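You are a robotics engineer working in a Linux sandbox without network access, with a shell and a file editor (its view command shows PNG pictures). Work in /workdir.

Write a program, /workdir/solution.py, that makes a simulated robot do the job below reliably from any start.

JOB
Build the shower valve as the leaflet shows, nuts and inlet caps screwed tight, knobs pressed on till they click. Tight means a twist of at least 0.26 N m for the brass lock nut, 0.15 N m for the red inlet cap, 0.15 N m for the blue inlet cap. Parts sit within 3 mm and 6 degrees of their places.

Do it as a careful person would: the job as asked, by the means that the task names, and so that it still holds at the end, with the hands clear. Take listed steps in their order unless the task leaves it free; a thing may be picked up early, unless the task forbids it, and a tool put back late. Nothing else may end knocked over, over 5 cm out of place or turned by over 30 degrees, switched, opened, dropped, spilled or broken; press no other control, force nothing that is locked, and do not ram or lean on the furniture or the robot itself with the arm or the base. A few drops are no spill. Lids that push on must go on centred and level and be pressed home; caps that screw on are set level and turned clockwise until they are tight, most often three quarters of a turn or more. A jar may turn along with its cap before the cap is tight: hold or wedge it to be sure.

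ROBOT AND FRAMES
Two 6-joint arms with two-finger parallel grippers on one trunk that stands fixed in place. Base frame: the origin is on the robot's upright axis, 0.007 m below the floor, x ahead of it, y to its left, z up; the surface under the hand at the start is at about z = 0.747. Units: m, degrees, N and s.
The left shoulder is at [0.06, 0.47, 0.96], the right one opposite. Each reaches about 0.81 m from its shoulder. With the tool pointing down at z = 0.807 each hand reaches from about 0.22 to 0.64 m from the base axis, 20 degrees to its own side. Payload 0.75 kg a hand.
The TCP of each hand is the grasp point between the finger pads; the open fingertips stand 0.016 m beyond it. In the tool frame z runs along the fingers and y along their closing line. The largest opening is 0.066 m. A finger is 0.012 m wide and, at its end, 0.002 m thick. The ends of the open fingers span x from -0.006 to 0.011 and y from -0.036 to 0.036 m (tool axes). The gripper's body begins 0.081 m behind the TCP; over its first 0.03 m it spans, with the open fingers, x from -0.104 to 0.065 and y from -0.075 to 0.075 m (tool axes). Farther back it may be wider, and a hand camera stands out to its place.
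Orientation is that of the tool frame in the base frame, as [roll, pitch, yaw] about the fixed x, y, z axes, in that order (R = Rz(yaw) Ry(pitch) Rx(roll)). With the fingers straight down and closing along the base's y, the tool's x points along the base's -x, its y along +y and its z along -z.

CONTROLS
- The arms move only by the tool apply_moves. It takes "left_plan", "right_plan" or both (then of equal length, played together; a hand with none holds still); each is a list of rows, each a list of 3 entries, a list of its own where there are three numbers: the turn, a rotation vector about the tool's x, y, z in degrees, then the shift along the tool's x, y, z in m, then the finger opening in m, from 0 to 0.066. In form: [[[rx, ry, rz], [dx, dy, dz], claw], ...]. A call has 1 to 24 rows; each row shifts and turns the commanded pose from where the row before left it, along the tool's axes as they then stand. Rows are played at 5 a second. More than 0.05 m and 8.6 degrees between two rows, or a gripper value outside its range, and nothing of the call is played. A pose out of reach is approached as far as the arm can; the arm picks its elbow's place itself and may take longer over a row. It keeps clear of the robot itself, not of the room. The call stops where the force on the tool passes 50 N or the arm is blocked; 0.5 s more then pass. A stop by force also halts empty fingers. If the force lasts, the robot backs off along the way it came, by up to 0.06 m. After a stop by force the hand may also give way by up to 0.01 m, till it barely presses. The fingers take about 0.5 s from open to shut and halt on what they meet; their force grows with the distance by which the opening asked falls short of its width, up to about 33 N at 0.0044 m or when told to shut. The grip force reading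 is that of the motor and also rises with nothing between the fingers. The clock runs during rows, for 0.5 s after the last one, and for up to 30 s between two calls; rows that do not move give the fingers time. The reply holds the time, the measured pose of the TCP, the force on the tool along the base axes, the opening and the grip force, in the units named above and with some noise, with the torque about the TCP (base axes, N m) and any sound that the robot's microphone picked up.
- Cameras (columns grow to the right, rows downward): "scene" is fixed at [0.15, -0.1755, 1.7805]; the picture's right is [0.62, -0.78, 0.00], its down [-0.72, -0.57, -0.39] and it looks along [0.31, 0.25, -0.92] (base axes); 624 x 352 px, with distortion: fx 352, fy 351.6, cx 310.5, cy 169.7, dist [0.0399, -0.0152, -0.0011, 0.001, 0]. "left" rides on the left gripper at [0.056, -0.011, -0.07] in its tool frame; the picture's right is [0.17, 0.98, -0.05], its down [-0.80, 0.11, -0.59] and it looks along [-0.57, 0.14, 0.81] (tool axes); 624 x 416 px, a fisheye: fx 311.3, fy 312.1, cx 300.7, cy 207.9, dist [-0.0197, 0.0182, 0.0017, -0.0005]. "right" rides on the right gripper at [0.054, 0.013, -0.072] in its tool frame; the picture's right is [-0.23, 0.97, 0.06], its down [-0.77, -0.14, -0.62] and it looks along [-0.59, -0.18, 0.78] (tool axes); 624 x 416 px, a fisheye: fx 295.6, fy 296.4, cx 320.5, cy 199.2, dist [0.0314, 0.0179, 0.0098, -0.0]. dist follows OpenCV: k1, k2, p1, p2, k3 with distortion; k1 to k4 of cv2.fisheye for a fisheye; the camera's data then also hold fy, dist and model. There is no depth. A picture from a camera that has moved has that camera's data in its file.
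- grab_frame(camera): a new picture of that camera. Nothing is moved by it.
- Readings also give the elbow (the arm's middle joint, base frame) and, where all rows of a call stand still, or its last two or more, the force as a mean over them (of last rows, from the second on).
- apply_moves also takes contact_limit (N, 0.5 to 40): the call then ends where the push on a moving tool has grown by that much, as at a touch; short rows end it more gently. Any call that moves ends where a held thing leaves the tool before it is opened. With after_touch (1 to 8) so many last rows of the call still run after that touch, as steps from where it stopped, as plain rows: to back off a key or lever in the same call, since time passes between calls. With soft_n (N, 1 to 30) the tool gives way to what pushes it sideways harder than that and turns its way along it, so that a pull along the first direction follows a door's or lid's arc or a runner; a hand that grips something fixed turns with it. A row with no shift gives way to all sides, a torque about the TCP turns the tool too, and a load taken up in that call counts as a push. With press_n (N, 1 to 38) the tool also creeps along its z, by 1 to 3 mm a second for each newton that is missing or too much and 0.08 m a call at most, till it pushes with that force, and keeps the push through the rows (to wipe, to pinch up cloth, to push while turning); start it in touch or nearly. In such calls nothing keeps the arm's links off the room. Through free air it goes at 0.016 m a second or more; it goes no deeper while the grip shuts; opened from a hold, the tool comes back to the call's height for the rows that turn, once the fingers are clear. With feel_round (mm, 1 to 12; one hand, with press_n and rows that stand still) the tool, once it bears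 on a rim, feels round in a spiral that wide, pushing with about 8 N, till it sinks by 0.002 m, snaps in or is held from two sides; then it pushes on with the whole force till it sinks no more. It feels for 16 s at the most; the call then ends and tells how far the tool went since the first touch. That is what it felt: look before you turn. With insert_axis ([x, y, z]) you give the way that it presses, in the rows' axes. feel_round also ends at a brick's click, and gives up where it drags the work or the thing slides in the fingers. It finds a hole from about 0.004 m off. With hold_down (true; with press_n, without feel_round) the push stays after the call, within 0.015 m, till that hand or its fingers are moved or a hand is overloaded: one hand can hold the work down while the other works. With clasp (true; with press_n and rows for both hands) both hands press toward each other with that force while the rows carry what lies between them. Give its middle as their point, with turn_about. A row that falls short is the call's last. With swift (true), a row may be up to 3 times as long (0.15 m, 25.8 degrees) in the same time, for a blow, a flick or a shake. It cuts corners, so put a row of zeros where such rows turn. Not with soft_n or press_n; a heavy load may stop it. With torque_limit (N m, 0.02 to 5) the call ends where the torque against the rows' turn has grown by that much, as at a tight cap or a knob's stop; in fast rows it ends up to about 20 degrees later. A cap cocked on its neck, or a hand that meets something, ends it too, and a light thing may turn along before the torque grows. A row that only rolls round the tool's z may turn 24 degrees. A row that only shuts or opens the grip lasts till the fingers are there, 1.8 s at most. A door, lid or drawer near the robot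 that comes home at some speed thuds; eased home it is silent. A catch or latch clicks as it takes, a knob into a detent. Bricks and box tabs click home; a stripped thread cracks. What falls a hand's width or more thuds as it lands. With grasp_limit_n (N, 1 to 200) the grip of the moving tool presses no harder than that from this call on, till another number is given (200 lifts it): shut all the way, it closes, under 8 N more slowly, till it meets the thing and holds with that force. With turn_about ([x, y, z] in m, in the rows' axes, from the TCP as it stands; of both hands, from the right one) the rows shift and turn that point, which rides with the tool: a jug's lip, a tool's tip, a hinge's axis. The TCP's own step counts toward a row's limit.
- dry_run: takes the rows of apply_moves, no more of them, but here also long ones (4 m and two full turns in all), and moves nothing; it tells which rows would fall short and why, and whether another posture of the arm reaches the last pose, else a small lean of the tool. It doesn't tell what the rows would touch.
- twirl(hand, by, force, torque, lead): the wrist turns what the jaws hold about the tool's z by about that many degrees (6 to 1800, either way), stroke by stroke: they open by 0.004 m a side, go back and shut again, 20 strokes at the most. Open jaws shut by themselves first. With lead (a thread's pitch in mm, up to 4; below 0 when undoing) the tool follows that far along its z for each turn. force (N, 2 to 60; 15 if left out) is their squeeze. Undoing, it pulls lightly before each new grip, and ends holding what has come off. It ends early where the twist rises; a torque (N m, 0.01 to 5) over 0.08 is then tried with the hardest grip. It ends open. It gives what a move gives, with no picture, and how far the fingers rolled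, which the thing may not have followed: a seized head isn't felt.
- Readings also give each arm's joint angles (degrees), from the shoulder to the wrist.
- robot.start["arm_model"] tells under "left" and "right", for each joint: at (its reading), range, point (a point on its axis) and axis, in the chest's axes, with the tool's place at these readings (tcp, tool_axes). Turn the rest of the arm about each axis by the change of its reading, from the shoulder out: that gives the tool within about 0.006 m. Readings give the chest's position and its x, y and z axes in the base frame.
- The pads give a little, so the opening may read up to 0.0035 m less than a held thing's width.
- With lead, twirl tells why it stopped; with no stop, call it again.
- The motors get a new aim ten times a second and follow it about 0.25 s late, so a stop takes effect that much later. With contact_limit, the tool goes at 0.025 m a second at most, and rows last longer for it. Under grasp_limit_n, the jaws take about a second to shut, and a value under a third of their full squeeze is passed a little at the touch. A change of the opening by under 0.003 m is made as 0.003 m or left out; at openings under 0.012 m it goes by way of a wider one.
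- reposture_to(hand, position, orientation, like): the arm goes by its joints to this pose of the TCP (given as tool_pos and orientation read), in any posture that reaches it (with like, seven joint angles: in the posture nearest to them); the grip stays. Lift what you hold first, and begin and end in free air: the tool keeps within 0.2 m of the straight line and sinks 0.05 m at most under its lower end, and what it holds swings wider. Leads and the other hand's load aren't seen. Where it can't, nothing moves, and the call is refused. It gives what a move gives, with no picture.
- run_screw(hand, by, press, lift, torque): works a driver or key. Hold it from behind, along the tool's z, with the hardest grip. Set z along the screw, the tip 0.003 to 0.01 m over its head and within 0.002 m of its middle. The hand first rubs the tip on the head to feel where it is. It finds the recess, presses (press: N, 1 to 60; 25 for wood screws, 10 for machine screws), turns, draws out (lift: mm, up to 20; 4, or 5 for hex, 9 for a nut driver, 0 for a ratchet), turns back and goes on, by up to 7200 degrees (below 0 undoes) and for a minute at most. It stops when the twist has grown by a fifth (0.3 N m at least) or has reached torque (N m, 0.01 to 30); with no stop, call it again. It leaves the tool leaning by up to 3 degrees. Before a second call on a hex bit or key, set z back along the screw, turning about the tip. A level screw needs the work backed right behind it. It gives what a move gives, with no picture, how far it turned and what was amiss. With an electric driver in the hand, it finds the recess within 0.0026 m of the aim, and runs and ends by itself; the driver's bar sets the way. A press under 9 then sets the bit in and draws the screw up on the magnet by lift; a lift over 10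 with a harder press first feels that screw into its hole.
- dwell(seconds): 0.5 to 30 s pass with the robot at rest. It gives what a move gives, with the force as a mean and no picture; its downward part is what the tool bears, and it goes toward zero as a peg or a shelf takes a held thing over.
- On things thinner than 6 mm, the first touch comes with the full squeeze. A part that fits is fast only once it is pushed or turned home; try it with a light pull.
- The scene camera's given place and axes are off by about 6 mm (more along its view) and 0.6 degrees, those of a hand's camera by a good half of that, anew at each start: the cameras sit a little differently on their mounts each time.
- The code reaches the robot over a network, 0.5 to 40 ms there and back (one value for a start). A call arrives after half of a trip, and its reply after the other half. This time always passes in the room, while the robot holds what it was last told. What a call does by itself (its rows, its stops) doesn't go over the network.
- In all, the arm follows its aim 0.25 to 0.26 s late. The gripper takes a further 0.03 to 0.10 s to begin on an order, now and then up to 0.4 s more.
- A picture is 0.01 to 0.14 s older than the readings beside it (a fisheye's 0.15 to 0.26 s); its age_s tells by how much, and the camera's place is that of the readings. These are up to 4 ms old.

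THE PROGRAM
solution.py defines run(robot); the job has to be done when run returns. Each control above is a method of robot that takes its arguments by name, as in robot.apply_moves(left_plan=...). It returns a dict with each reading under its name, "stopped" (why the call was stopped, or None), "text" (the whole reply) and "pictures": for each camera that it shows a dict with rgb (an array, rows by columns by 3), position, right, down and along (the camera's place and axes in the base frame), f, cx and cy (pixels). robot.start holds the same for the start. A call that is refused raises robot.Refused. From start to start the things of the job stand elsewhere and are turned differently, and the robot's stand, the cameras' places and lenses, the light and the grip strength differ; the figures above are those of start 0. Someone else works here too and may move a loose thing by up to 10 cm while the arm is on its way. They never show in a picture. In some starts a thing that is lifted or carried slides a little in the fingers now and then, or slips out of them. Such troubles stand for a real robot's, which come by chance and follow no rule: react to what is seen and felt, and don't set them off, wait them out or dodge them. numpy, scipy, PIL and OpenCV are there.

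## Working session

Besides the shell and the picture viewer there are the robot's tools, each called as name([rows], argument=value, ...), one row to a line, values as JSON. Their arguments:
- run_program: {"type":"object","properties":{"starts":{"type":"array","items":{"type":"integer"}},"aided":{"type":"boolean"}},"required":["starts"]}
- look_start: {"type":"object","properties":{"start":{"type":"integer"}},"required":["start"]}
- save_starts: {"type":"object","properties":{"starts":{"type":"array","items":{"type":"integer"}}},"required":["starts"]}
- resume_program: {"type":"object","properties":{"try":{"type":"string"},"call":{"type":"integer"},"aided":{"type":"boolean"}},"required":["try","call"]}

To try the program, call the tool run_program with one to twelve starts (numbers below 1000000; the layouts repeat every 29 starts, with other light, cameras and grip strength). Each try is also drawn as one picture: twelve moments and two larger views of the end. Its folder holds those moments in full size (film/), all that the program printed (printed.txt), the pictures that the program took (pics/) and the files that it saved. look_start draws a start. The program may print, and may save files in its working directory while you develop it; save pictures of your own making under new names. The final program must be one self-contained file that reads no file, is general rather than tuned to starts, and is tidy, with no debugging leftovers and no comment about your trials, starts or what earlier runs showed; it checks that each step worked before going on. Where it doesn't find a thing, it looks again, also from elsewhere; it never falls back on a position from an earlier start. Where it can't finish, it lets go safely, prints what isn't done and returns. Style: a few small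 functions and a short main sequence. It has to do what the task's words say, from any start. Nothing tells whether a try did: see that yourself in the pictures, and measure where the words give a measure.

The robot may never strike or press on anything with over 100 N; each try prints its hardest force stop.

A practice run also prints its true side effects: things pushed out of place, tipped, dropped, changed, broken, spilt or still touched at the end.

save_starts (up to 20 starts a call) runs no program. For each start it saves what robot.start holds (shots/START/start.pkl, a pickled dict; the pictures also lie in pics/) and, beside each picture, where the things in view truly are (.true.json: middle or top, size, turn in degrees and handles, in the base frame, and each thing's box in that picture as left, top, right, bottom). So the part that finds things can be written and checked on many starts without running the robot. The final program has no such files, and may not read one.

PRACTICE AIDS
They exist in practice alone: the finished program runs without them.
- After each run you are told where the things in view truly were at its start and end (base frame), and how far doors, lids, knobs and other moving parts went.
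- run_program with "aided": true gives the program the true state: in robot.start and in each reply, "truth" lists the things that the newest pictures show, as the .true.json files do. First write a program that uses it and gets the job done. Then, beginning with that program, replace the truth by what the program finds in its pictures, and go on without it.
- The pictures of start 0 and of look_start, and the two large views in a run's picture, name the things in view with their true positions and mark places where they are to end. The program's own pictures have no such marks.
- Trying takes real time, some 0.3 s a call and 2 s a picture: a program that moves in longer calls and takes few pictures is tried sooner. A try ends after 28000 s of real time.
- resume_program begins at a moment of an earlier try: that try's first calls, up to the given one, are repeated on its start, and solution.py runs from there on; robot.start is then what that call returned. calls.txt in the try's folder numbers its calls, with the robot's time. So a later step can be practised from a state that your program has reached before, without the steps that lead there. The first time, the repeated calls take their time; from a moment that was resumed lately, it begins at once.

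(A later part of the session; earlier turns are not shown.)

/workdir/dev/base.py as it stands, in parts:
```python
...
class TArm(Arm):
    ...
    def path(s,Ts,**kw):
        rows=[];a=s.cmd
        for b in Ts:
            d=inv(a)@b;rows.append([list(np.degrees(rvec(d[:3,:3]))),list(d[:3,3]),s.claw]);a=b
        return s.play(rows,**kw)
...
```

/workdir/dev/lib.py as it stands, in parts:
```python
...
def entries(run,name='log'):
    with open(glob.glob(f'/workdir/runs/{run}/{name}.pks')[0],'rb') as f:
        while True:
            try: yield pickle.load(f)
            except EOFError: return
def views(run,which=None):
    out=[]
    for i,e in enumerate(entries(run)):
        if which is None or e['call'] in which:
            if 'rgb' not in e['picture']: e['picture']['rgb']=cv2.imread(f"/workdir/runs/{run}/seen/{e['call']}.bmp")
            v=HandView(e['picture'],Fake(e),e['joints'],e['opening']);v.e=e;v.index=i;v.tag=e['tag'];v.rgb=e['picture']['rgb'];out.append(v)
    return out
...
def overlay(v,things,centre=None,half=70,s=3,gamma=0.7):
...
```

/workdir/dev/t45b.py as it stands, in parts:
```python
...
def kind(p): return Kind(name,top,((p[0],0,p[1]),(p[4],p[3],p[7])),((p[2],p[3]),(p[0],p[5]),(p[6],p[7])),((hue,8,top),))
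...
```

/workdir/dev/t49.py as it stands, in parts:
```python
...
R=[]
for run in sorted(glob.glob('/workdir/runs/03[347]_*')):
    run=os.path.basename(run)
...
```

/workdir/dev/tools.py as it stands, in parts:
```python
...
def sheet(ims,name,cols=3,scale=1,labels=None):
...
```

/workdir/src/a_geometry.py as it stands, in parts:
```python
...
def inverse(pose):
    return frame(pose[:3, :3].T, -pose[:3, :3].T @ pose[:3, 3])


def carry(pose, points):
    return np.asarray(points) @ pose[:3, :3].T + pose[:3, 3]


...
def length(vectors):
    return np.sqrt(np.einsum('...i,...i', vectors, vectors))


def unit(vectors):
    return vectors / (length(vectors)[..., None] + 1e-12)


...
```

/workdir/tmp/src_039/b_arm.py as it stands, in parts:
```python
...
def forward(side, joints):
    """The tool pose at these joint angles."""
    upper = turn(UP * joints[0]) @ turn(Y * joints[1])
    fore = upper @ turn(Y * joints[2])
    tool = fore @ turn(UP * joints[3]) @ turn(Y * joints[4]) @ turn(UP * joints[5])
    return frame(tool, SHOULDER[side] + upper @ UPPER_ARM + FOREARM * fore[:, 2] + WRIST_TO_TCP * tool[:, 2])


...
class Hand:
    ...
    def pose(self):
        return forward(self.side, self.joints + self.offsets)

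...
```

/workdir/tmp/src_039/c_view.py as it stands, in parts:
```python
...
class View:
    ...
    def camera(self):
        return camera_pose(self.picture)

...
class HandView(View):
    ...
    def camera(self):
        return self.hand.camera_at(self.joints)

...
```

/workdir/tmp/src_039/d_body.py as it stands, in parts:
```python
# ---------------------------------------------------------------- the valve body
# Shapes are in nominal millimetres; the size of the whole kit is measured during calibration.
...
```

```bash
cd /workdir && cp tmp/solution_040.py solution.py && cat > dev/dr.py <<'E'
import glob,re,sys
for f in sorted(glob.glob(f'/workdir/runs/{sys.argv[1]}_start*/dev.txt')):
    print(f.split('/')[-2]);ok=[]
    for blk in re.split(r'\n(?=\d+ [a-z])',open(f).read())[1:]:
        head=blk.split(' #')[0];ev=[]
        if 'DROP' not in blk: continue
        for l in blk[blk.index('DROP'):].split('\n')[1:]:
            w=l.split()
            if l.startswith('  exam') and float(w[6])>0.5: ev.append('%s:t%d/%s'%(w[1][1:],float(w[4]),w[6][1:]))
            elif l.startswith('  leg'): ev.append('L'+w[3]+'S'*('STOP' in l))
            elif l.startswith('!!') : ev.append('!'+' '.join(w[-2:]))
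        ev=ev[1:]
        if 'SKIPPED' in blk or any(e[0]=='!' for e in ev): print('  ','SKIP' if 'SKIPPED' in blk else 'ok',head,re.search(r'DROP (#\d+)',blk)[1],' '.join(ev)[:230])
        else: ok.append(head.split()[0]+':'+next(a for a,b in zip(ev,ev[1:]) if b[0]=='L').split(':')[1])
    print('   fine',*ok)
E
python dev/dr.py 041
```

```text
041_start290
   SKIP 1 strainer #217 266:t88/.59 !be reached. !1 strainer
   ok 2 red cap #297 311:t1/.81 L0.2 !it was. 350:t90/.84 L2.7 !go home. 445:t90/.84 L3.6
   ok 3 blue cap #634 674:t90/.73 L5.1 !go home. 772:t89/.73 L1.2S 816:t90/.76 L2.3
   SKIP 6 flow cartridge #1313 1352:t90/.61 !be reached. !flow cartridge
   SKIP 11 sleeve #2130 2168:t90/.51 2410:t70/.61 !be reached. !11 sleeve
   fine 0:t1/.83 4:t0/.72 5:t89/.70 7:t0/.82 8:t3/.74 9:t3/.75 10:t4/.76 13:t36/.66
041_start293
   SKIP 0 strainer #142 203:t89/.54 296:t7/.64 L1.5 !the strainer. 319:t11/.63 L2.0 !the strainer. 343:t7/.64 L1.7 !the strainer. !0 strainer
   ok 7 lock nut #1361 1401:t13/.79 L0.5 !get tight. !get tight.
   SKIP 10 stop ring #3462 !stop ring
   ok 14 trim ring #3763 3783:t24/.70 L3.5 !trim ring. 3809:t13/.73 L2.3
   SKIP 15 trim ring #3865 3879:t4/.85 L1.3 !sit right. 3942:t8/.57 !is found. !trim ring
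   SKIP 18 temperature knob #4284 4298:t0/.85 L0.5 !go home. 4397:t0/.84 L0.7 !go home. 4496:t0/.85 L1.0 !go home. !temperature knob
   fine 1:t0/.85 2:t179/.82 3:t3/.92 4:t89/.64 5:t89/.64 6:t88/.66 8:t4/.83 9:t0/.79 11:t0/.77 12:t0/.73 13:t1/.77 16:t4/.79 17:t2/.88 19:t1/.83
041_start300
   SKIP 0 strainer #144 213:t30/.54 264:t0/.56 273:t73/.59 L7.8 !the strainer. 336:t13/.69 L5.2 !the strainer. 371:t15/.57 428:t1/.52 569:t16/.55 587:t65/.57 !is found. !0 strainer
   SKIP 2 red cap #690 711:t86/.68 L9.4 !sit right. 774:t2/.61 L0.9 !go home. 859:t5/.57 !is found. !red cap
   SKIP 6 flow cartridge #1554 1592:t91/.69 !be reached. !flow cartridge
   SKIP 9 lock nut #2199 2240:t3/.76 L1.3 !sit right. 2288:t3/.79 L1.2 !the fingers. 2350:t90/.78 !be reached. !lock nut
   SKIP 12 sleeve #2544 2602:t88/.54 2758:t88/.52 !is found. !12 sleeve
   SKIP 13 sleeve #2824 2864:t88/.52 !is found. !13 sleeve
   SKIP 17 flow knob #3198 3338:t100/.51 3427:t28/.54 !is found. !flow knob
   fine 1:t1/.79 3:t3/.78 4:t0/.77 5:t89/.71 7:t1/.80 8:t0/.81 10:t22/.89 11:t0/.78 14:t4/.82
041_start303
   SKIP 0 strainer #146 279:t32/.58 !be reached. !0 strainer
   ok 1 strainer #317 338:t2/.58 L0.2 !go home. 434:t0/.81 L0.1
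   ok 3 blue cap #764 786:t90/.76 L2.2 !go home. 867:t86/.81 L2.3
   ok 8 lock nut #1635 1656:t0/.78 L0.5 !it was. 1687:t1/.79 L0.5
   fine 2:t90/.81 4:t1/.73 5:t82/.64 6:t0/.75 7:t0/.79 9:t3/.77 10:t3/.80 11:t4/.74 12:t0/.80 13:t1/.73 14:t9/.73 15:t0/.80 16:t3/.81 17:t0/.86 18:t1/.79 19:t1/.83
```

```bash
cd /workdir && cat dev/ov.py; grep -A14 "exam #350" runs/041_start290/dev.txt | cut -c1-200;  grep -A11 "exam #674" runs/041_start290/dev.txt | cut -c1-200; grep -A11 "exam #786" runs/041_start303/dev.txt | cut -c1-200; grep -B12 -A3 "DROP #3462" runs/041_start293/dev.txt | cut -c1-120
```

```text
"""ov.py run:call,call ... : overlays of logged fits (-f whole pictures)"""
from lib import *
ims=[];lab=[];F='-f' in sys.argv
for a in [x for x in sys.argv[1:] if x[0]!='-']:
    run,cs=a.split(':');cs=[int(c) for c in cs.split(',')];run=run.replace('_','_start')
    fits=list(entries(run,'fits'));bodies=list(entries(run,'bodies'))
    for v in views(run,cs):
        c=v.e['call'];th=[f['fit'] for f in fits if f['call']==c]+[b['body'] for b in bodies if b['call']==c]
        if F or not th:
            im=v.rgb.copy()
            for t in th:
                rel=inverse(v.camera)@t.pose
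                for q in v.pixels(carry(rel,t.edges(inverse(rel)[:3,3])[0])): cv2.circle(im,tuple(np.int32(q.round())),0,(0,255,0))
            ims.append(cv2.resize(im,None,fx=0.8,fy=0.8,interpolation=cv2.INTER_AREA))
        else: ims.append(overlay(v,th,half=80,s=2))
        lab.append(f'{run[9:]}#{c} {v.tag}')
sheet(ims,'a',cols=min(len(ims),3 if F else 4),labels=lab)
  exam #350 -1.4,-0.7,0.3 t 90.2 s 0.84 at 459.7,358.8 low 8.0
  leg left cost 2.7 lean 48 yaws 160 70 dist 0.41 0.55  cpu 0.9
  appr #354 0.4,-0.2,0.0 t 89.9 s 0.86 w 65.9
  insp #361 0.3,-0.2,-0.3 t 89.9 s 0.74 w 24.4
  insp #365 1.3,-2.2,-1.2 t 6.1 s 0.80 w 24.4
      body 0.5,0.0,0.6,0.3 0.67 
  insp #370 -0.6,-0.3,0.0 t 0.2 s 0.80 w 24.4
      body 0.0,0.0,0.1,0.2 0.65 
      unsettled #374 -0.2,0.4,-1.8 Fz -2.9
  lower #374 0:1.4,-1.0,16.5/1 0:1.1,0.2,12.2/2 0:0.2,1.9,6.1/1 0:1.1,0.3,6.0/8 5:1.7,-0.7,6.0/4 10:2.2,-1.3,4.6/8 2:2.2,-1.3,4.6/2 
  insp #386 -1.2,-3.1,-1.6 t 15.9 s 0.81 w 24.4
      body -0.3,0.0,-0.0,0.1 0.60 
  lower #389 0:0.5,0.6,16.3/3 0:0.7,-0.5,16.2/6 5:0.1,-1.3,15.7/3 10:-3.1,-1.0,4.9/3 5:-1.0,-3.0,5.0/5 10:-0.3,-3.7,4.5/7 2:-0.6,-3.6,4.3/3 
  insp #403 0.4,-1.1,1.9 t 4.5 s 0.74 w 24.4
      body 1.7,-0.7,0.0,0.2 0.65 
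  exam #674 -2.1,1.8,3.9 t 90.2 s 0.73 at 629.4,569.4 low 0.1
  leg left cost 5.1 lean 64 yaws -40 40 dist 0.58 0.60  cpu 7.2
  appr #686 -0.2,-0.0,0.8 t 90.3 s 0.64 w 65.5
  insp #693 -0.0,0.3,-0.7 t 89.2 s 0.85 w 24.1
  insp #697 0.5,0.0,-0.1 t 0.9 s 0.73 w 24.1
      body 0.4,0.7,1.3,-0.1 0.52 
  insp #701 0.3,-0.1,0.0 t 0.5 s 0.70 w 24.1
      body -0.9,-0.5,0.3,0.4 0.74 
  lower #702 0:0.1,0.9,15.3/2 0:-0.7,0.0,10.8/2 0:-0.8,0.2,6.9/2 0:-0.4,-0.0,7.1/8 5:1.3,-0.4,5.1/3 5:0.9,-0.6,5.0/4 10:1.1,-1.3,5.2/5 2:1.1,-1.2,5.2/3 
  insp #717 -1.2,-3.8,-1.1 t 5.9 s 0.74 w 24.1
      body 2.4,-1.9,-0.4,0.2 0.54 
  lower #719 0:-1.2,1.4,13.5/2 0:-1.0,0.6,9.3/2 0:-0.6,1.0,5.4/3 0:0.2,-0.5,5.4/7 5:1.1,-1.7,5.5/3 10:0.3,-2.1,5.2/6 2:0.1,-2.0,5.2/0 
  exam #786 1.0,0.5,-106.8 t 90.5 s 0.76 at 339.5,411.3 low 8.8
  leg left cost 2.2 lean 52 yaws -70 70 dist 0.29 0.54  cpu 0.8
  appr #790 -0.2,-0.1,0.6 t 93.4 s 0.76 w 66.0
  insp #797 -2.2,0.7,-0.3 t 94.2 s 0.76 w 27.5
  insp #801 -0.4,1.9,-0.2 t 1.5 s 0.75 w 27.5
      body 0.1,0.3,0.2,0.0 0.68 
  insp #805 0.1,-0.0,0.0 t 0.2 s 0.74 w 27.5
      body -0.5,-0.0,0.6,-0.1 0.59 
  lower #807 0:0.7,-0.5,18.7/3 0:0.9,-1.5,18.4/7 5:-0.6,-2.3,18.0/4 10:0.1,-3.8,17.7/8 2:0.1,-4.0,17.8/3 
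  insp #817 1.6,0.6,0.1 t 1.0 s 0.79 w 27.3
      body -0.1,0.1,-0.5,0.0 0.65 
  lower #818 0:0.4,0.7,18.6/2 0:0.6,-0.5,18.7/8 5:-0.2,-1.8,18.2/5 10:-0.7,-2.1,18.2/7 2:-0.4,-2.3,18.4/2 
  seek #3432 -0.0,0.0,0.2,-0.0 0.89 
  exam #3435 -0.8,-0.1,0.1 t 3.5 s 0.85 at 293.8,353.0 low -1.8
  leg left cost 0.6 lean 4 yaws -90 0 dist 0.26 0.56  cpu 1.3
  appr #3438 0.4,0.0,-0.3 t 1.6 s 0.91 w 66.0
   !#3440 stopped in row 6 (left hand): the force on the tool passed its limit at 50 N (the readings are from after the 
      unsettled #3440 1.8,-1.3,10.2 Fz 5.1
!! Trying again: the fingers have missed the stop ring.
  seek #3448 -0.3,-0.0,-0.1,-0.0 0.89 
  exam #3451 0.0,-0.2,-0.2 t 1.1 s 0.86 at 293.8,352.9 low -1.4
  leg left cost 0.7 lean 0 yaws 40 0 dist 0.26 0.56  cpu 1.2
  appr #3454 -0.2,-0.2,-0.3 t 2.1 s 0.90 w 65.8
  insp #3461 0.1,0.2,-0.5 t 4.0 s 0.78 w 24.0
DROP #3462 stop ring at 359.5,212.4,868.7
   !#3463  thud
!! Trying again: the stop ring has slipped out of the fingers.
SKIPPED stop ring
```

```bash
cd /workdir/dev && python ov.py 041_290:370,386,403,701,717 041_303:786,790,805 041_290:266,2168 041_300:273,336 041_293:203,296 041_300:2602,2864 && sed -n '/^10 stop ring/,/exam #3435/p' ../runs/041_start293/dev.txt | cut -c1-130;  sed -n '/exam #445/,/^2t/p' ../runs/041_start290/dev.txt | grep "leg\|lower" | cut -c1-170
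```

```text
10 stop ring #3398 t 5363 cpu 446
  exam #3401 -1.4,0.3,0.9 t 1.4 s 0.86 at 294.5,353.4 low -1.5
  leg left cost 0.6 lean 0 yaws 0 0 dist 0.26 0.56  cpu 1.1
  appr #3404 0.3,-0.2,-0.7 t 1.4 s 0.90 w 65.8
      unsettled #3409 6.3,-1.4,10.2 Fz 38.4
!! Trying again: the fingers have missed the stop ring.
  seek #3416 0.2,0.1,-0.3,0.1 0.88 
  exam #3419 0.0,-0.3,-0.0 t 0.6 s 0.86 at 294.6,353.1 low -1.0
  leg left cost 0.6 lean 0 yaws -40 0 dist 0.26 0.56  cpu 1.0
  appr #3422 0.3,0.1,-0.5 t 0.1 s 0.91 w 65.8
   !#3424 stopped in row 6 (left hand): the force on the tool passed its limit at 63 N (the readings are from after the stop); the
      unsettled #3424 2.4,0.8,11.5 Fz 7.1
!! Trying again: the fingers have missed the stop ring.
  seek #3432 -0.0,0.0,0.2,-0.0 0.89 
  exam #3435 -0.8,-0.1,0.1 t 3.5 s 0.85 at 293.8,353.0 low -1.8
  leg left cost 3.6 lean -48 yaws -10 -110 dist 0.41 0.55  cpu 0.8
  lower #463 0:0.8,0.7,15.2/0 0:0.7,-0.2,10.0/1 0:0.9,0.2,4.0/2 0:1.0,-0.0,0.8/3 0:1.2,-0.2,0.7/9 5:1.2,-0.2,0.6/15 10:1.4,-0.2,0.7/21 2:1.4,-0.2,0.7/6 
```

View /workdir/tmp/a.png

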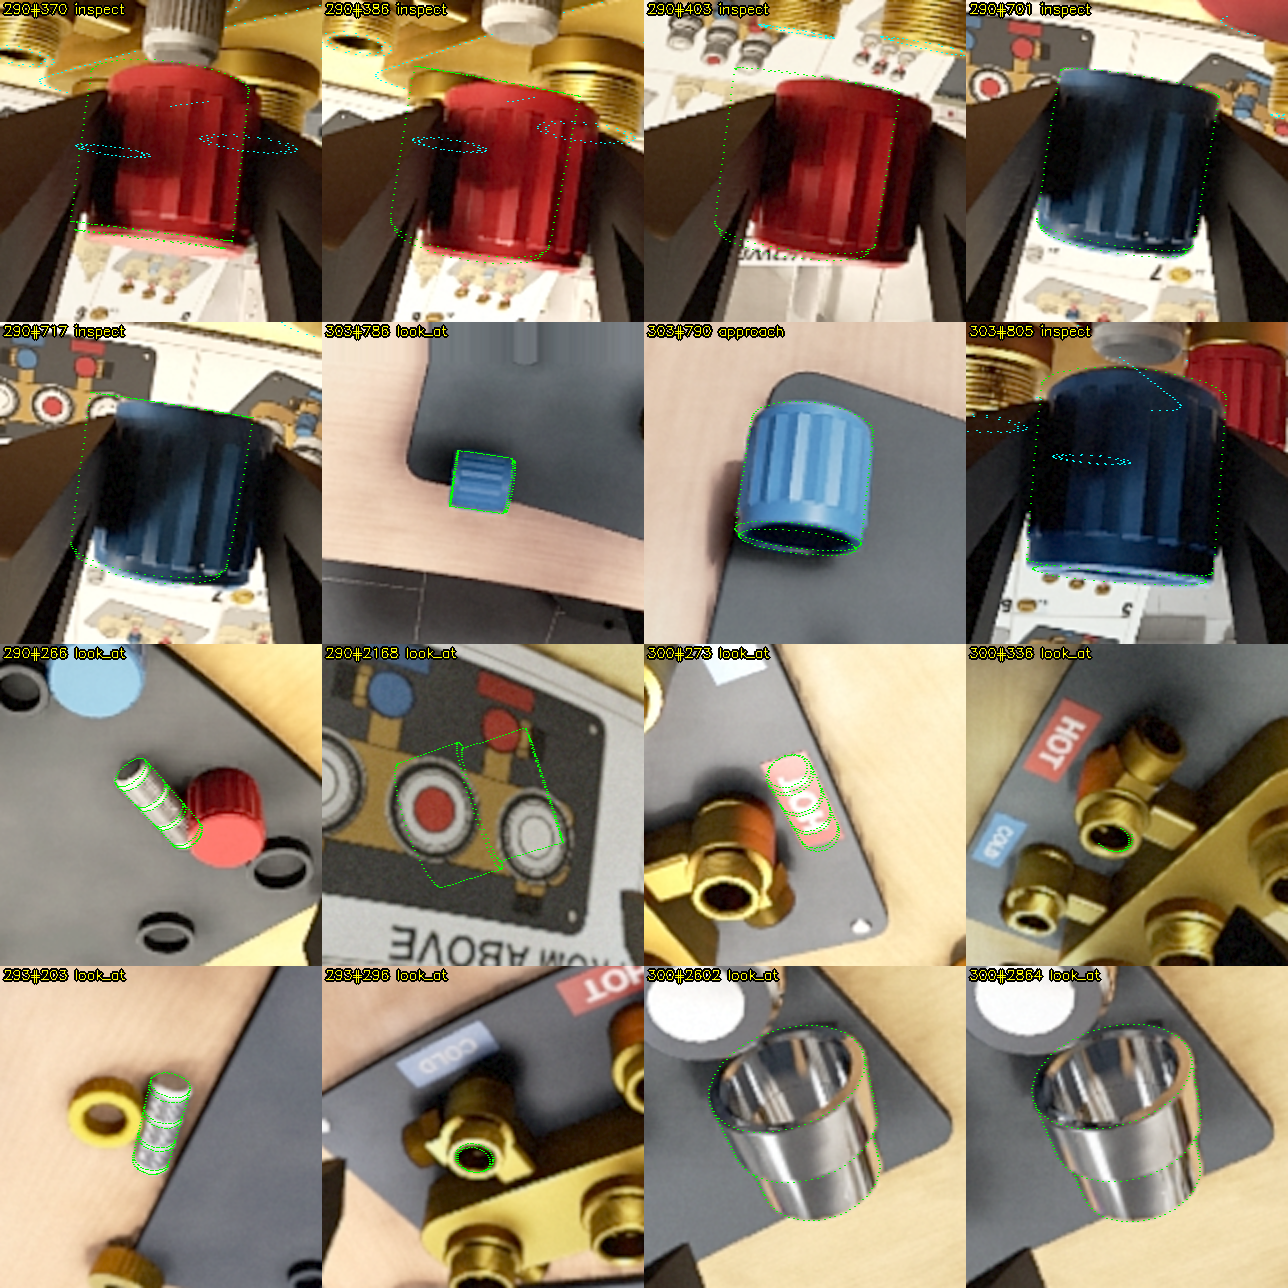

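```bash
cd /workdir/dev && cat > t51.py <<'E'
from lib import *
import collections
A=collections.defaultdict(list);per=[]
for run in sorted(glob.glob('/workdir/runs/03[47]_*')):
    run=os.path.basename(run);L={e['call']:e for e in entries(run)};own=collections.defaultdict(list)
    if run=='034_start53': continue
    for f in entries(run,'fits'):
        if f['who']=='inspect' and f['fit'].score>0.45:
            e=L[f['call']];t=inverse(forward(e['side'],e['joints']+e['offsets']));q=f['fit'];K={k.name:k for k in GRIP_HEIGHT}
            own[e['side']].append((q.kind.name,carry(t,q.at(GRIP_HEIGHT[K[q.kind.name]]))[1]/MM,(t@q.pose)[1,2]/DEG))
    for s,o in own.items():
        m=np.median([x[1:] for x in o],0);per.append(m)
        for k,y,a in o: A[k].append((y,y-m[0],a-m[1]))
print('per hand median y',np.percentile(np.array(per)[:,0],[0,10,50,90,100]),'tilt',np.percentile(np.array(per)[:,1],[0,10,50,90,100]))
for k,a in A.items(): a=abs(np.array(a));print(k,len(a),'|y|',np.percentile(a[:,0],[50,90,97,100]),'dy',np.percentile(a[:,1],[50,90,97,100]),'tilt',np.percentile(a[:,2],[50,90,100]))
E
python t51.py; python - <<'E'
from lib import *
ims=[];calls=[e['call'] for e in entries('041_start303') if 765<e['call']<=786][-3:]
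q=[f['fit'] for f in entries('041_start303','fits') if f['call']==786][0]
for v in views('041_start303',calls): ims.append(overlay(v,[q],half=40,s=2));print(v.e['call'],unit(v.camera[:3,3]-q.middle)@q.pose[:3,2],end='; ')
sheet(ims,'a',3)
E
```

```text
per hand median y [-0.39 -0.03  0.2   0.38  0.57] tilt [-0.3  -0.2   0.03  0.23  0.42]
strainer 137 |y| [0.45 0.92 1.11 1.24] dy [0.25 0.6  0.84 0.95] tilt [0.7  1.86 2.76]
red cap 74 |y| [0.32 0.59 0.66 3.1 ] dy [0.09 0.27 0.31 2.7 ] tilt [0.31 1.04 1.69]
blue cap 70 |y| [0.29 0.53 0.57 0.69] dy [0.09 0.23 0.32 0.5 ] tilt [0.3  1.33 2.36]
flow cartridge 138 |y| [0.14 0.34 0.37 0.58] dy [0.13 0.25 0.28 0.33] tilt [0.48 1.08 1.67]
thermostat cartridge 69 |y| [0.14 0.37 0.54 0.98] dy [0.22 0.36 0.52 0.64] tilt [0.35 1.06 1.44]
lock nut 207 |y| [0.21 0.45 0.56 0.63] dy [0.06 0.19 0.25 0.81] tilt [0.58 1.83 5.1 ]
stop ring 69 |y| [0.39 0.64 0.72 0.99] dy [0.15 0.42 0.52 0.61] tilt [1.2  2.64 3.48]
trim ring 203 |y| [0.21 0.45 0.65 1.73] dy [0.06 0.23 0.43 1.65] tilt [0.35 1.06 5.75]
flow knob 124 |y| [0.17 0.38 0.45 0.64] dy [0.04 0.12 0.22 0.47] tilt [0.29 0.78 1.76]
sleeve 213 |y| [0.16 0.4  0.61 0.92] dy [0.08 0.27 0.45 0.77] tilt [0.3  1.15 1.85]
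temperature knob 61 |y| [0.17 0.42 0.6  0.73] dy [0.06 0.25 0.53 0.63] tilt [0.27 0.75 2.14]
779 -0.0078081377831978535; 782 0.05290289581209561; 786 -0.06759334991943426; 
```

```bash
cd /workdir && sed -n '/exam #1401/,/^7t/p' runs/041_start293/dev.txt | grep "appr\|insp\|lower\|show" | cut -c1-220;  grep -c "^7t" runs/041_start293/dev.txt; grep -A2 "^7t" runs/041_start293/dev.txt | awk '{print substr($0,1,150) " ... " (length>400?substr($0,length-200):"")}'; sed -n '/exam #2240/,/sit right/p' runs/041_start300/dev.txt | grep "appr\|insp\|lower\|show" | cut -c1-220; sed -n '/exam #3879/,/sit right/p' runs/041_start293/dev.txt | cut -c1-260; sed -n '/DROP #3198/,/3338/p' runs/041_start300/dev.txt | cut -c1-120
```

```text
  appr #1405 -0.0,-0.1,-0.3 t 15.0 s 0.83 w 66.0
  insp #1413 0.0,-0.8,-0.4 t 10.0 s 0.83 w 32.0
  insp #1417 -0.1,-0.0,0.1 t 0.9 s 0.84 w 32.0
  insp #1421 -0.1,0.1,0.2 t 1.5 s 0.82 w 32.0
  lower #1422 0:-1.0,-0.1,25.5/0 0:-0.5,0.4,19.7/1 0:-0.4,-0.2,15.8/2 0:-1.1,0.5,10.6/1 0:-0.2,-0.3,6.1/1 0:0.0,-0.2,3.9/11 0:0.6,-0.2,3.4/13 5:0.2,-0.2,3.6/4 10:0.7,-0.2,2.6/6 2:0.6,-0.2,2.7/1 
  show #1439 0.1,0.2,4.4 t 2.7 s 0.71 w 65.8
3
7t lock nut #1439 t 2569 cpu 408 ... 
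  stroke left 120 lean 5 dist 0.590 ... 
[b0.1,-0.1,0.0] [b-0.0,-0.1,0.1] 50:0.04 40:-0.03 30:-0.02 19:-0.03 10:-0.01 0:0.02 349:0.02 340:-0.02 330:0.06 320:0.02 310:0.03 300:0.03 |w31.5 f0 l ... .01 340:0.01 330:-0.02 320:-0.01 310:0.01 300:0.03 |w31.5 f0 l4| [b-0.4,0.1,-0.0] 49:0.03 40:0.01 30:0.02 20:-0.03 10:0.03 359:0.03 349:-0.01 340:0.04 330:0.04 320:0.00 310:0.02 300:0.01 |w31.5 f5 l5| 
-- ... 
7t lock nut #1865 t 3155 cpu 414 ... 
  stroke left 110 lean 5 dist 0.591 ... 
[b0.4,-0.1,-0.0] [b0.2,-0.2,0.1] 44:0.02 34:-0.01 25:0.02 14:-0.02 5:0.00 354:-0.01 344:0.01 335:0.00 325:-0.02 314:0.01 305:0.04 |w31.8 f1 l5| [b0.1, ... 07 5:0.03 355:0.10 345:0.06 335:0.07 325:0.07 315:0.07 305:0.09 |w31.5 f7 l4| [b0.4,0.3,-0.0] 45:0.08 35:0.11 25:0.06 15:0.09 5:0.10 355:0.10 345:0.11 335:0.05 325:0.03 315:0.08 305:0.09 |w31.5 f3 l4| 
-- ... 
7t lock nut #2257 t 3703 cpu 419 ... 
  stroke left 140 lean 10 dist 0.591 ... 
[b0.4,0.4,-0.0] [b0.3,-0.5,0.5] 60:0.08 50:0.08 40:0.10 30:0.11 20:0.08 10:0.08 0:0.09 350:0.08 340:0.12 330:0.10 320:0.06 310:0.12 300:0.09 290:0.09  ... 0.08 350:0.02 340:0.04 330:0.05 320:0.08 310:0.09 300:0.03 290:0.06 |w32.0 f0 l9| [b-0.0,0.0,0.0] 60:0.09 50:0.17 41:0.38 [b-0.0,0.2,-0.1] 36:0.41 [b-0.1,0.2,0.0] 31:0.45 |w32.0 f3 l9| [b0.4,-0.1,0.2] 
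  appr #2244 -2.4,-1.8,-3.8 t 3.8 s 0.65 w 66.1
  insp #2253 3.4,-0.8,-0.1 t 16.3 s 0.52 w 34.8
  insp #2256 -3.3,-4.1,3.1 t 18.1 s 0.56 w 34.5
  insp #2261 -5.3,-0.2,-6.8 t 14.4 s 0.65 w 34.5
  lower #2263 0:-4.4,-1.7,21.0/1 0:-5.8,-3.5,5.0/2 0:-1.2,-0.4,-0.8/9 0:1.1,0.5,-1.2/14 5:1.6,0.3,-1.3/19 10:1.8,0.2,-1.8/24 2:1.6,0.5,-2.0/4 
  show #2276 -3.9,-1.6,-0.8 t 1.1 s 0.46 w 66.1
  show #2279 -2.0,-2.1,-20.0 t 0.7 s 0.72 w 66.1
  exam #3879 2.7,0.8,-91.1 t 4.0 s 0.85 at 369.3,-124.9 low 18.0
  leg right cost 1.3 lean 20 yaws 10 0 dist 0.46 0.64  cpu 1.7
  appr #3882 -0.9,-1.5,4.7 t 4.1 s 0.62 w 65.8
  insp #3890 -0.7,-0.7,1.0 t 28.8 s 0.74 w 52.7
  insp #3893 0.3,0.7,-1.5 t 34.2 s 0.82 w 52.7
      body -0.1,0.3,-0.3,0.1 0.91 
  insp #3898 0.1,-0.3,0.1 t 23.4 s 0.74 w 52.7
      body 0.1,-0.1,0.1,-0.0 0.90 
  lower #3901 0:-30.9,-46.2,22.2/3 5:-31.9,-47.6,19.5/9 5:-31.6,-47.1,17.9/9 5:-31.6,-46.9,17.4/14 10:-32.9,-47.7,12.4/12 5:-32.7,-47.6,11.7/10 10:-36.3,-50.6,-1.2/7 5:-36.2,-50.1,-3.3/19 5:-36.2,-50.2,-3.3/16    !#3911 short ['row 3 (row 3: joint 2 at its end
10:-36.1,-50.0,-3.9/19 2:-36.2,-49.9,-4.7/20 
   !#3913 short ['row 1 (row 1: the arm is stretched; short by 0.0 m and 4.0 degrees)']
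      body 0.0,0.0,0.0,0.0 0.15 FAILED
  seek #3920 -23.5,-32.8,0.4,-2.3 0.82 
      body 0.2,-0.0,-0.2,0.0 0.81 
  show #3923 1.7,5.9,-4.8 t 2.4 s 0.74 w 64.8
      body -0.2,-0.1,-0.2,0.2 0.80 
  show #3926 -3.3,-1.3,-7.0 t 0.2 s 0.75 w 64.8
!! Trying again: the trim ring does not sit right.
DROP #3198 flow knob at 444.7,-174.2,882.5
   !#3199  thud
!! Trying again: the flow knob has slipped out of the fingers.
  seek #3209 0.8,0.2,0.1,-0.1 0.87 
  exam #3219 4.8,-5.2,-119.1 t 2.8 s 0.25 at 450.1,-179.4 low -1.0
  spot #3228 1 []
  spot #3228 31 [('flow k', 0.64), ('flow k', 0.59)]
  exam #3239 -0.2,-0.1,-3.4 t 90.6 s 0.41 at 703.7,-248.7 low 4.6
  exam #3249 -16.7,15.8,-3.3 t 16.6 s 0.30 at 473.6,-351.7 low 5.2
  spot #3271 1 [('flow k', 0.52)]
  exam #3280 -17.4,13.0,-5.6 t 86.3 s 0.35 at 709.0,-165.4 low 2.5
  spot #3280 31 [('flow k', 0.57), ('flow k', 0.55)]
  exam #3289 -2.3,-19.6,-1.8 t 92.4 s 0.46 at 756.2,-169.2 low 2.1
  exam #3298 -18.6,5.3,4.4 t 89.5 s 0.40 at 697.1,-156.0 low 3.0
  spot #3320 1 []
  spot #3320 31 [('flow k', 0.55), ('flow k', 0.52)]
  exam #3329 -20.0,-20.0,-3.9 t 0.0 s 0.00 at 701.6,-116.1 low 5.0
  exam #3338 -16.9,-24.6,-4.9 t 100.9 s 0.51 at 708.0,5.1 low -2.3
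```

```bash
cd /workdir/dev && python ov.py 041_293:1421,1439,1865,3898 041_300:2244,2253,3219 041_290:1352; grep -n -A6 "^8t\|^9t" ../runs/041_start293/dev.txt | grep "^[0-9]*.[0-9]*t\? [a-z]" | cut -c1-60; grep "^[789]t\? \|^10 " ../runs/033_start32/dev.txt | cut -c1-30 | tr '\n' ';'
```

```text
254:8t lock nut #2460 t 3985 cpu 427
257-9 lock nut #2654 t 4255 cpu 431
277:9t lock nut #2721 t 4351 cpu 437
280-10 stop ring #3398 t 5363 cpu 446
7 lock nut #790 t 1271 cpu 61;7t lock nut #837 t 1346 cpu 66;8 lock nut #1072 t 1665 cpu 68;8t lock nut #1114 t 1718 cpu 7;8t lock nut #1340 t 2036 cpu 7;8t lock nut #1432 t 2148 cpu 7;8t lock nut #1536 t 2271 cpu 8;8t lock nut #1594 t 2344 cpu 8;9 lock nut #1675 t 2431 cpu 91;9t lock nut #1715 t 2483 cpu 9;9t lock nut #1944 t 2802 cpu 9;10 stop ring #2021 t 2887 cpu ;Traceback (most recent call last):
  File "/workdir/dev/ov.py", line 15, in <module>
    else: ims.append(overlay(v,th,half=80,s=2))
                     ~~~~~~~^^^^^^^^^^^^^^^^^^
  File "/workdir/dev/lib.py", line 61, in overlay
    if centre is None: centre=things[0].at(things[0].kind.height/2)
                              ^^^^^^^^^^^^
AttributeError: 'Body' object has no attribute 'at'
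```

View /workdir/tmp/a.png

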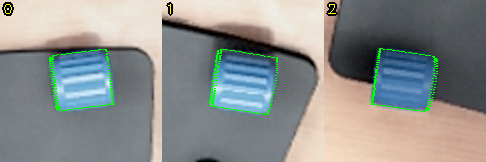

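```bash
cd /workdir/dev && python ov.py 041_293:1421,1439,3898 041_300:2244,2253,3219,1592 041_290:1352 && echo ok; python - <<'E'
import re,glob,numpy as np
for f in ['/workdir/runs/041_start293/dev.txt']:
    for blk in re.split(r'\n(?=\d+t? [a-z])',open(f).read()):
        if re.match(r'[789]t',blk):
            print(blk[:2],[int(100*np.mean([float(x) for x in re.findall(r'\d:(-?[\d.]+)',s)] or [0])) for s in blk.split('|w')])
N=[]
for f in sorted(glob.glob('/workdir/runs/03[47]_*/dev.txt')):
    n={}
    for blk in re.split(r'\n(?=\d+t? [a-z])',open(f).read()):
        if re.match(r'[789]t',blk): n[blk[0]]=n.get(blk[0],0)+len(re.findall(r'\d:(-?[\d.]+)',blk))
    N+=list(n.values())
print(np.percentile(N,[0,10,50,90,100]))
E
```

```text
ok
7t [0, 1, 0, 2, 1, 1, 3, 3, 2, 2, 0, 1, 2, 1, 2, 2, 1, 1, 1, 1, 0]
7t [0, 0, 1, 1, 1, 1, 2, 1, 1, 1, 1, 0, 2, 2, 1, 1, 8, 7, 7, 8, 0]
7t [9, 7, 5, 5, 6, 30, 0]
8t [3, 3, 3, 7, 31, 0]
9t [2, 1, 2, 1, 2, 2, 2, 1, 1, 1, 1, 2, 5, 7, 8, 5, 14, 0]
[ 94.  100.  115.5 123.  154. ]
```

View /workdir/tmp/a.png

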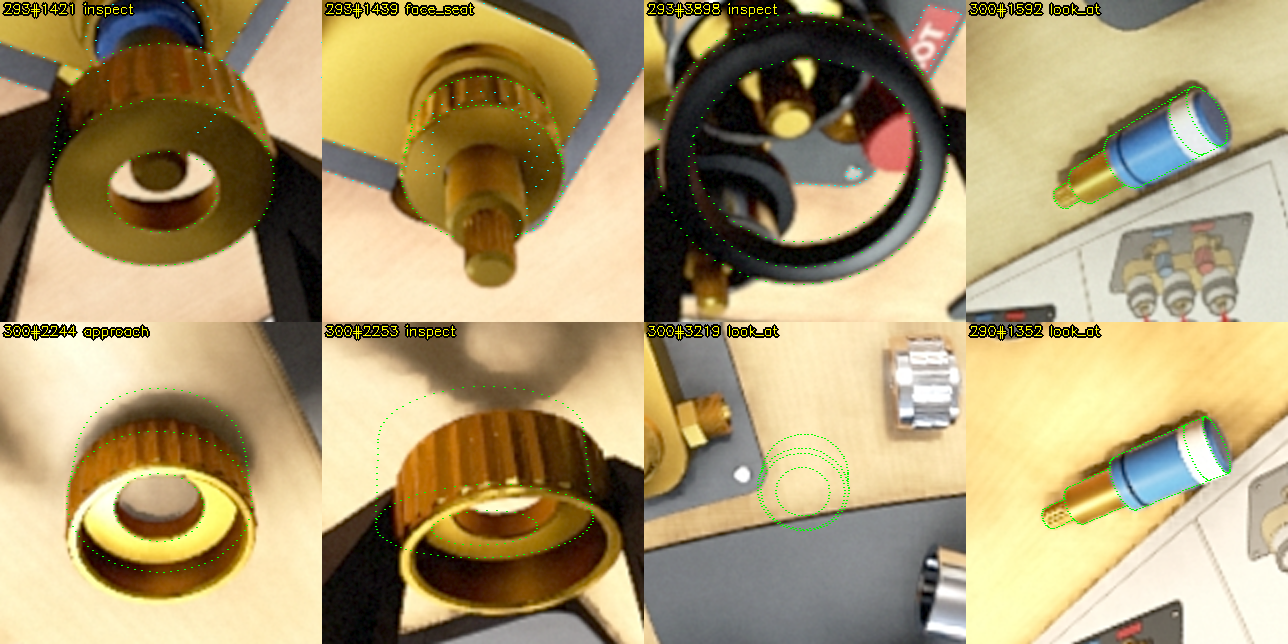

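```bash
cd /workdir && sed -n '/^4 flow/,/^10 stop/p' runs/041_start293/dev.txt | grep "^[0-9] \|leg\|lower\|show" | awk '{print (length>150? substr($0,1,14) " ... " substr($0,length-130):$0)}' | grep -v STOP; python - <<'E'
import re,glob,numpy as np,collections
A=collections.defaultdict(list)
for f in sorted(glob.glob('/workdir/runs/03[47]_*/dev.txt')):
    for blk in re.split(r'\n(?=\d+t? [a-z])',open(f).read()):
        m=re.match(r'(\d+) ([a-z ]+) #',blk);L=re.findall(r'2:[-\d.]+,[-\d.]+,([-\d.]+)/',blk);S=re.findall(r'show #\d+ [-\d.]+,[-\d.]+,([-\d.]+)',blk)
        if m and L and S and 'start53' not in f: A[m[2]].append((float(L[-1]),float(S[-1])))
for k,a in A.items(): a=np.array(a);print(k,len(a),np.percentile(a[:,0],[0,10,50,90,100]).round(1),np.percentile(a[:,1],[0,10,50,90,100]).round(1))
E
```

```text
4 flow cartridge #975 t 1603 cpu 242
  leg left cost 0.4 lean 8 yaws -20 0 dist 0.53 0.59  cpu 0.7
  leg left cost 2.7 lean -60 yaws -10 130 dist 0.48 0.59  cpu 0.8
  lower #1058  ... /13 20:0.2,0.1,11.0/12 20:0.3,0.5,8.3/11 20:0.6,0.2,5.9/13 20:0.5,0.5,3.7/12 20:0.3,0.6,3.5/13 25:0.3,0.8,3.4/17 2:-0.1,0.8,4.1/-2 
  show #1102 -1.2,-2.6,6.0 t 2.1 s 0.76 w 66.0
  show #1105 0.5,0.6,4.1 t 0.6 s 0.75 w 66.0
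  show #1108 -0.1,-2.0,2.4 t 1.4 s 0.77 w 66.0
5 thermostat cartridge #1108 t 1910 cpu 290
  leg left cost 0.2 lean 4 yaws 0 0 dist 0.51 0.57  cpu 0.4
  leg left cost 4.3 lean 56 yaws -90 60 dist 0.50 0.57  cpu 10.0
  lower #1202  ... 0.1,-0.4,0.4/10 5:0.2,-0.5,0.3/13 10:0.2,-0.5,0.2/18 15:0.4,-1.0,-0.5/22 20:0.4,-1.1,-1.5/23 25:0.5,-1.1,-2.0/33 2:0.3,-0.8,-1.5/6 
  show #1224 1.7,0.5,0.6 t 1.0 s 0.68 w 65.8
6 flow cartridge #1224 t 2132 cpu 345
  leg left cost 0.9 lean 24 yaws 0 0 dist 0.64 0.55  cpu 0.5
  leg left cost 2.2 lean -60 yaws 10 -120 dist 0.55 0.55  cpu 0.8
  lower #1297  ... 5:-0.1,-0.5,8.6/12 20:0.8,-0.7,6.9/16 20:1.0,-0.5,4.7/15 20:1.0,-0.8,3.0/15 20:1.2,-1.0,2.9/25 25:1.3,-1.0,2.8/29 2:1.1,-0.7,3.2/5 
  show #1334 0.1,0.0,8.7 t 0.6 s 0.77 w 66.0
  show #1338 0.5,-0.1,6.3 t 1.0 s 0.74 w 66.0
  show #1341 0.5,-0.6,3.3 t 2.4 s 0.76 w 66.0
7 lock nut #1341 t 2398 cpu 391
  leg left cost 0.6 lean 12 yaws -90 -10 dist 0.35 0.59  cpu 2.0
  leg left cost 0.5 lean 12 yaws 130 -10 dist 0.40 0.59  cpu 1.5
  lower #1422  ... 15.8/2 0:-1.1,0.5,10.6/1 0:-0.2,-0.3,6.1/1 0:0.0,-0.2,3.9/11 0:0.6,-0.2,3.4/13 5:0.2,-0.2,3.6/4 10:0.7,-0.2,2.6/6 2:0.6,-0.2,2.7/1 
  show #1439 0.1,0.2,4.4 t 2.7 s 0.71 w 65.8
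8 lock nut #2394 t 3895 cpu 422
  leg left cost 0.3 lean 4 yaws 0 0 dist 0.42 0.57  cpu 0.7
  leg left cost 0.2 lean 4 yaws 10 0 dist 0.47 0.57  cpu 0.5
  lower #2443  ... ,11.4/0 0:0.3,-0.1,8.4/2 0:0.5,0.1,5.2/2 0:0.3,-0.2,4.6/4 5:-0.2,0.1,0.5/3 5:-0.1,0.0,0.3/12 10:-0.1,-0.1,0.2/16 2:-0.2,-0.0,0.4/7 
  show #2460 -1.3,0.9,2.2 t 4.8 s 0.88 w 66.0
9 lock nut #2654 t 4255 cpu 431
  leg left cost 0.0 lean 0 yaws 0 0 dist 0.42 0.55  cpu 0.2
  leg left cost 0.0 lean 0 yaws 0 0 dist 0.40 0.55  cpu 0.2
  lower #2706  ... 14.9/1 0:-0.1,0.5,10.1/0 0:-0.2,1.0,4.6/0 0:0.6,0.1,2.7/12 0:0.4,-0.3,2.1/14 5:0.4,-0.4,2.0/10 10:0.3,-0.4,1.9/13 2:0.3,-0.2,2.2/3 
  show #2721 0.7,-0.5,1.7 t 2.2 s 0.84 w 65.5
strainer 46 [-3.2 -1.8  0.   1.4  4.3] [-2.3 -0.6  0.1  1.6  3.3]
red cap 23 [-2.  -0.9  0.1  0.9  1.7] [-0.3 -0.1  0.5  1.9  2.3]
blue cap 23 [-1.4 -0.9  0.   1.   1.4] [-0.1  0.   0.6  1.2  2.5]
flow cartridge 46 [-3.8 -1.2  0.6  1.6  2.2] [-0.1  0.2  0.5  1.   4. ]
thermostat cartridge 23 [-6.1 -5.3  0.2  1.4  2.1] [-0.2  0.   0.4  1.   1.7]
lock nut 69 [-3.4 -0.9  0.1  0.9  2. ] [-4.9 -0.7  0.1  1.   2.4]
stop ring 23 [-3.4 -2.5 -1.3  0.9  1.3] [-3.  -1.   0.3  1.5  2.1]
sleeve 69 [-2.9 -1.5 -0.3  0.6  3.5] [-1.7 -1.  -0.2  0.5  1.7]
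trim ring 65 [-25.8  -5.1  -1.1   0.7   2. ] [-8.1 -2.8 -1.7 -0.6  0.3]
flow knob 41 [-4.9 -0.6  0.5  1.9  4.7] [-0.4  0.3  0.7  2.7  3.5]
temperature knob 20 [-1.7 -0.9 -0.2  1.2  1.7] [-0.8 -0.1  0.4  1.2  1.5]
```

```bash
cd /workdir/dev && cat > t52.py <<'E'
from lib import *
import re
ok=0
for run in sorted(glob.glob('/workdir/runs/03[347]_*')+glob.glob('/workdir/runs/041_*')):
    txt=open(run+'/dev.txt').read();run=os.path.basename(run);L={e['call']:e['truth'] for e in entries(run)};B=next(entries(run,'bodies'))['body']
    for blk in re.split(r'\n(?=\d+t? [a-z])',txt):
        m=re.match(r'([456]) ([a-z ]+) #',blk);S=re.findall(r'show #(\d+) [-\d.]+,[-\d.]+,([-\d.]+)',blk)
        if not(m and S): continue
        T=L[int(S[-1][0])];T=T['things'] if isinstance(T,dict) else T
        b=[t for t in T if 'valve body' in t['name']][0]['middle'];c=[t['middle'] for t in T if t['name']==m[2] and length(np.subtract(t['middle'],b)[:2])<0.085]
        z=[round((x[2]-b[2])/MM-27.5*B.size/MM,1) for x in c];lean=re.findall(r'lean (-?\d+)',blk)[-1]
        if max(z,default=0)>1.3 or abs(int(lean))>35: print(run,m[1],z,'lean',lean,'show',S[0][1],re.findall(r'lower.*',blk)[-1][-80:])
        else: ok+=1
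print(ok)
E
python t52.py;  grep -h -A12 "^5 thermo" ../runs/037_start4[25]/dev.txt | grep lower | sed 's/:[-0-9.]*,[-0-9.]*,/:/g'; grep "lower #1058\|lower #1297" ../runs/041_start293/dev.txt | sed 's/:[-0-9.]*,[-0-9.]*,/:/g'
```

```text
  lower #684 0:39.8/4 0:37.4/2 0:35.7/2 0:34.4/3 5:23.0/-2 0:20.7/2 0:18.0/4 0:14.9/3 0:13.0/4 0:10.9/3 0:9.2/5 0:7.3/4 0:5.3/5 0:3.8/4 0:2.5/5 5:1.6/13 10:1.7/18 15:1.7/19 20:1.6/27 25:1.1/30 2:0.7/5 
  lower #657 0:36.6/0 0:34.9/3 0:33.8/5 5:29.5/1 5:23.9/0 0:21.3/5 0:20.3/5 5:15.1/1 0:13.6/5 5:8.3/2 0:6.9/6 5:1.4/-1 0:1.2/12 5:0.3/14 10:-0.7/16 15:-6.4/15 2:-6.1/-1 
  lower #1058 0:37.5/1 0:36.8/4 5:35.4/1 10:32.4/5 10:31.4/4 15:29.1/8 15:26.9/9 15:25.1/8 15:23.1/7 15:21.4/8 15:19.9/9 15:18.5/8 20:16.0/12 20:13.5/13 20:11.0/12 20:8.3/11 20:5.9/13 20:3.7/12 20:3.5/13 25:3.4/17 2:4.1/-2 
  lower #1297 0:36.3/0 0:36.0/5 5:34.4/1 5:33.9/2 10:31.6/7 10:30.9/6 15:29.6/10 20:26.4/12 20:23.8/13 20:21.6/15 20:19.6/15 20:18.3/15 25:8.6/12 20:6.9/16 20:4.7/15 20:3.0/15 20:2.9/25 25:2.8/29 2:3.2/5 Traceback (most recent call last):
  File "/workdir/dev/t52.py", line 10, in <module>
    b=[t for t in T if 'valve body' in t['name']][0]['middle'];c=[t['middle'] for t in T if t['name']==m[2] and length(np.subtract(t['middle'],b)[:2])<0.085]
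      ~~~~~~~~~~~~~~~~~~~~~~~~~~~~~~~~~~~~~~~~~~~~~~^^^^^^^^^^
KeyError: 'middle'
```

```bash
cd /workdir/dev && python - <<'E'
from lib import *
e=next(entries('041_start293'));T=e['truth'];print(type(T),str(T)[:330])
E
```

```text
<class 'list'> [{'name': 'shower valve body', 'centre': [0.437, 0.067, 0.777], 'size': [0.219, 0.139, 0.056], 'yaw': -156.0, 'tilt': 0, 'foot_top_z': [0.749, 0.805]}, {'name': 'flow cartridge', 'centre': [0.704, 0.404, 0.786], 'size': [0.02, 0.02, 0.073], 'yaw': -179.0, 'tilt': 0, 'foot_top_z': [0.749, 0.822]}, {'name': 'chrome sleeve', 'centr
```

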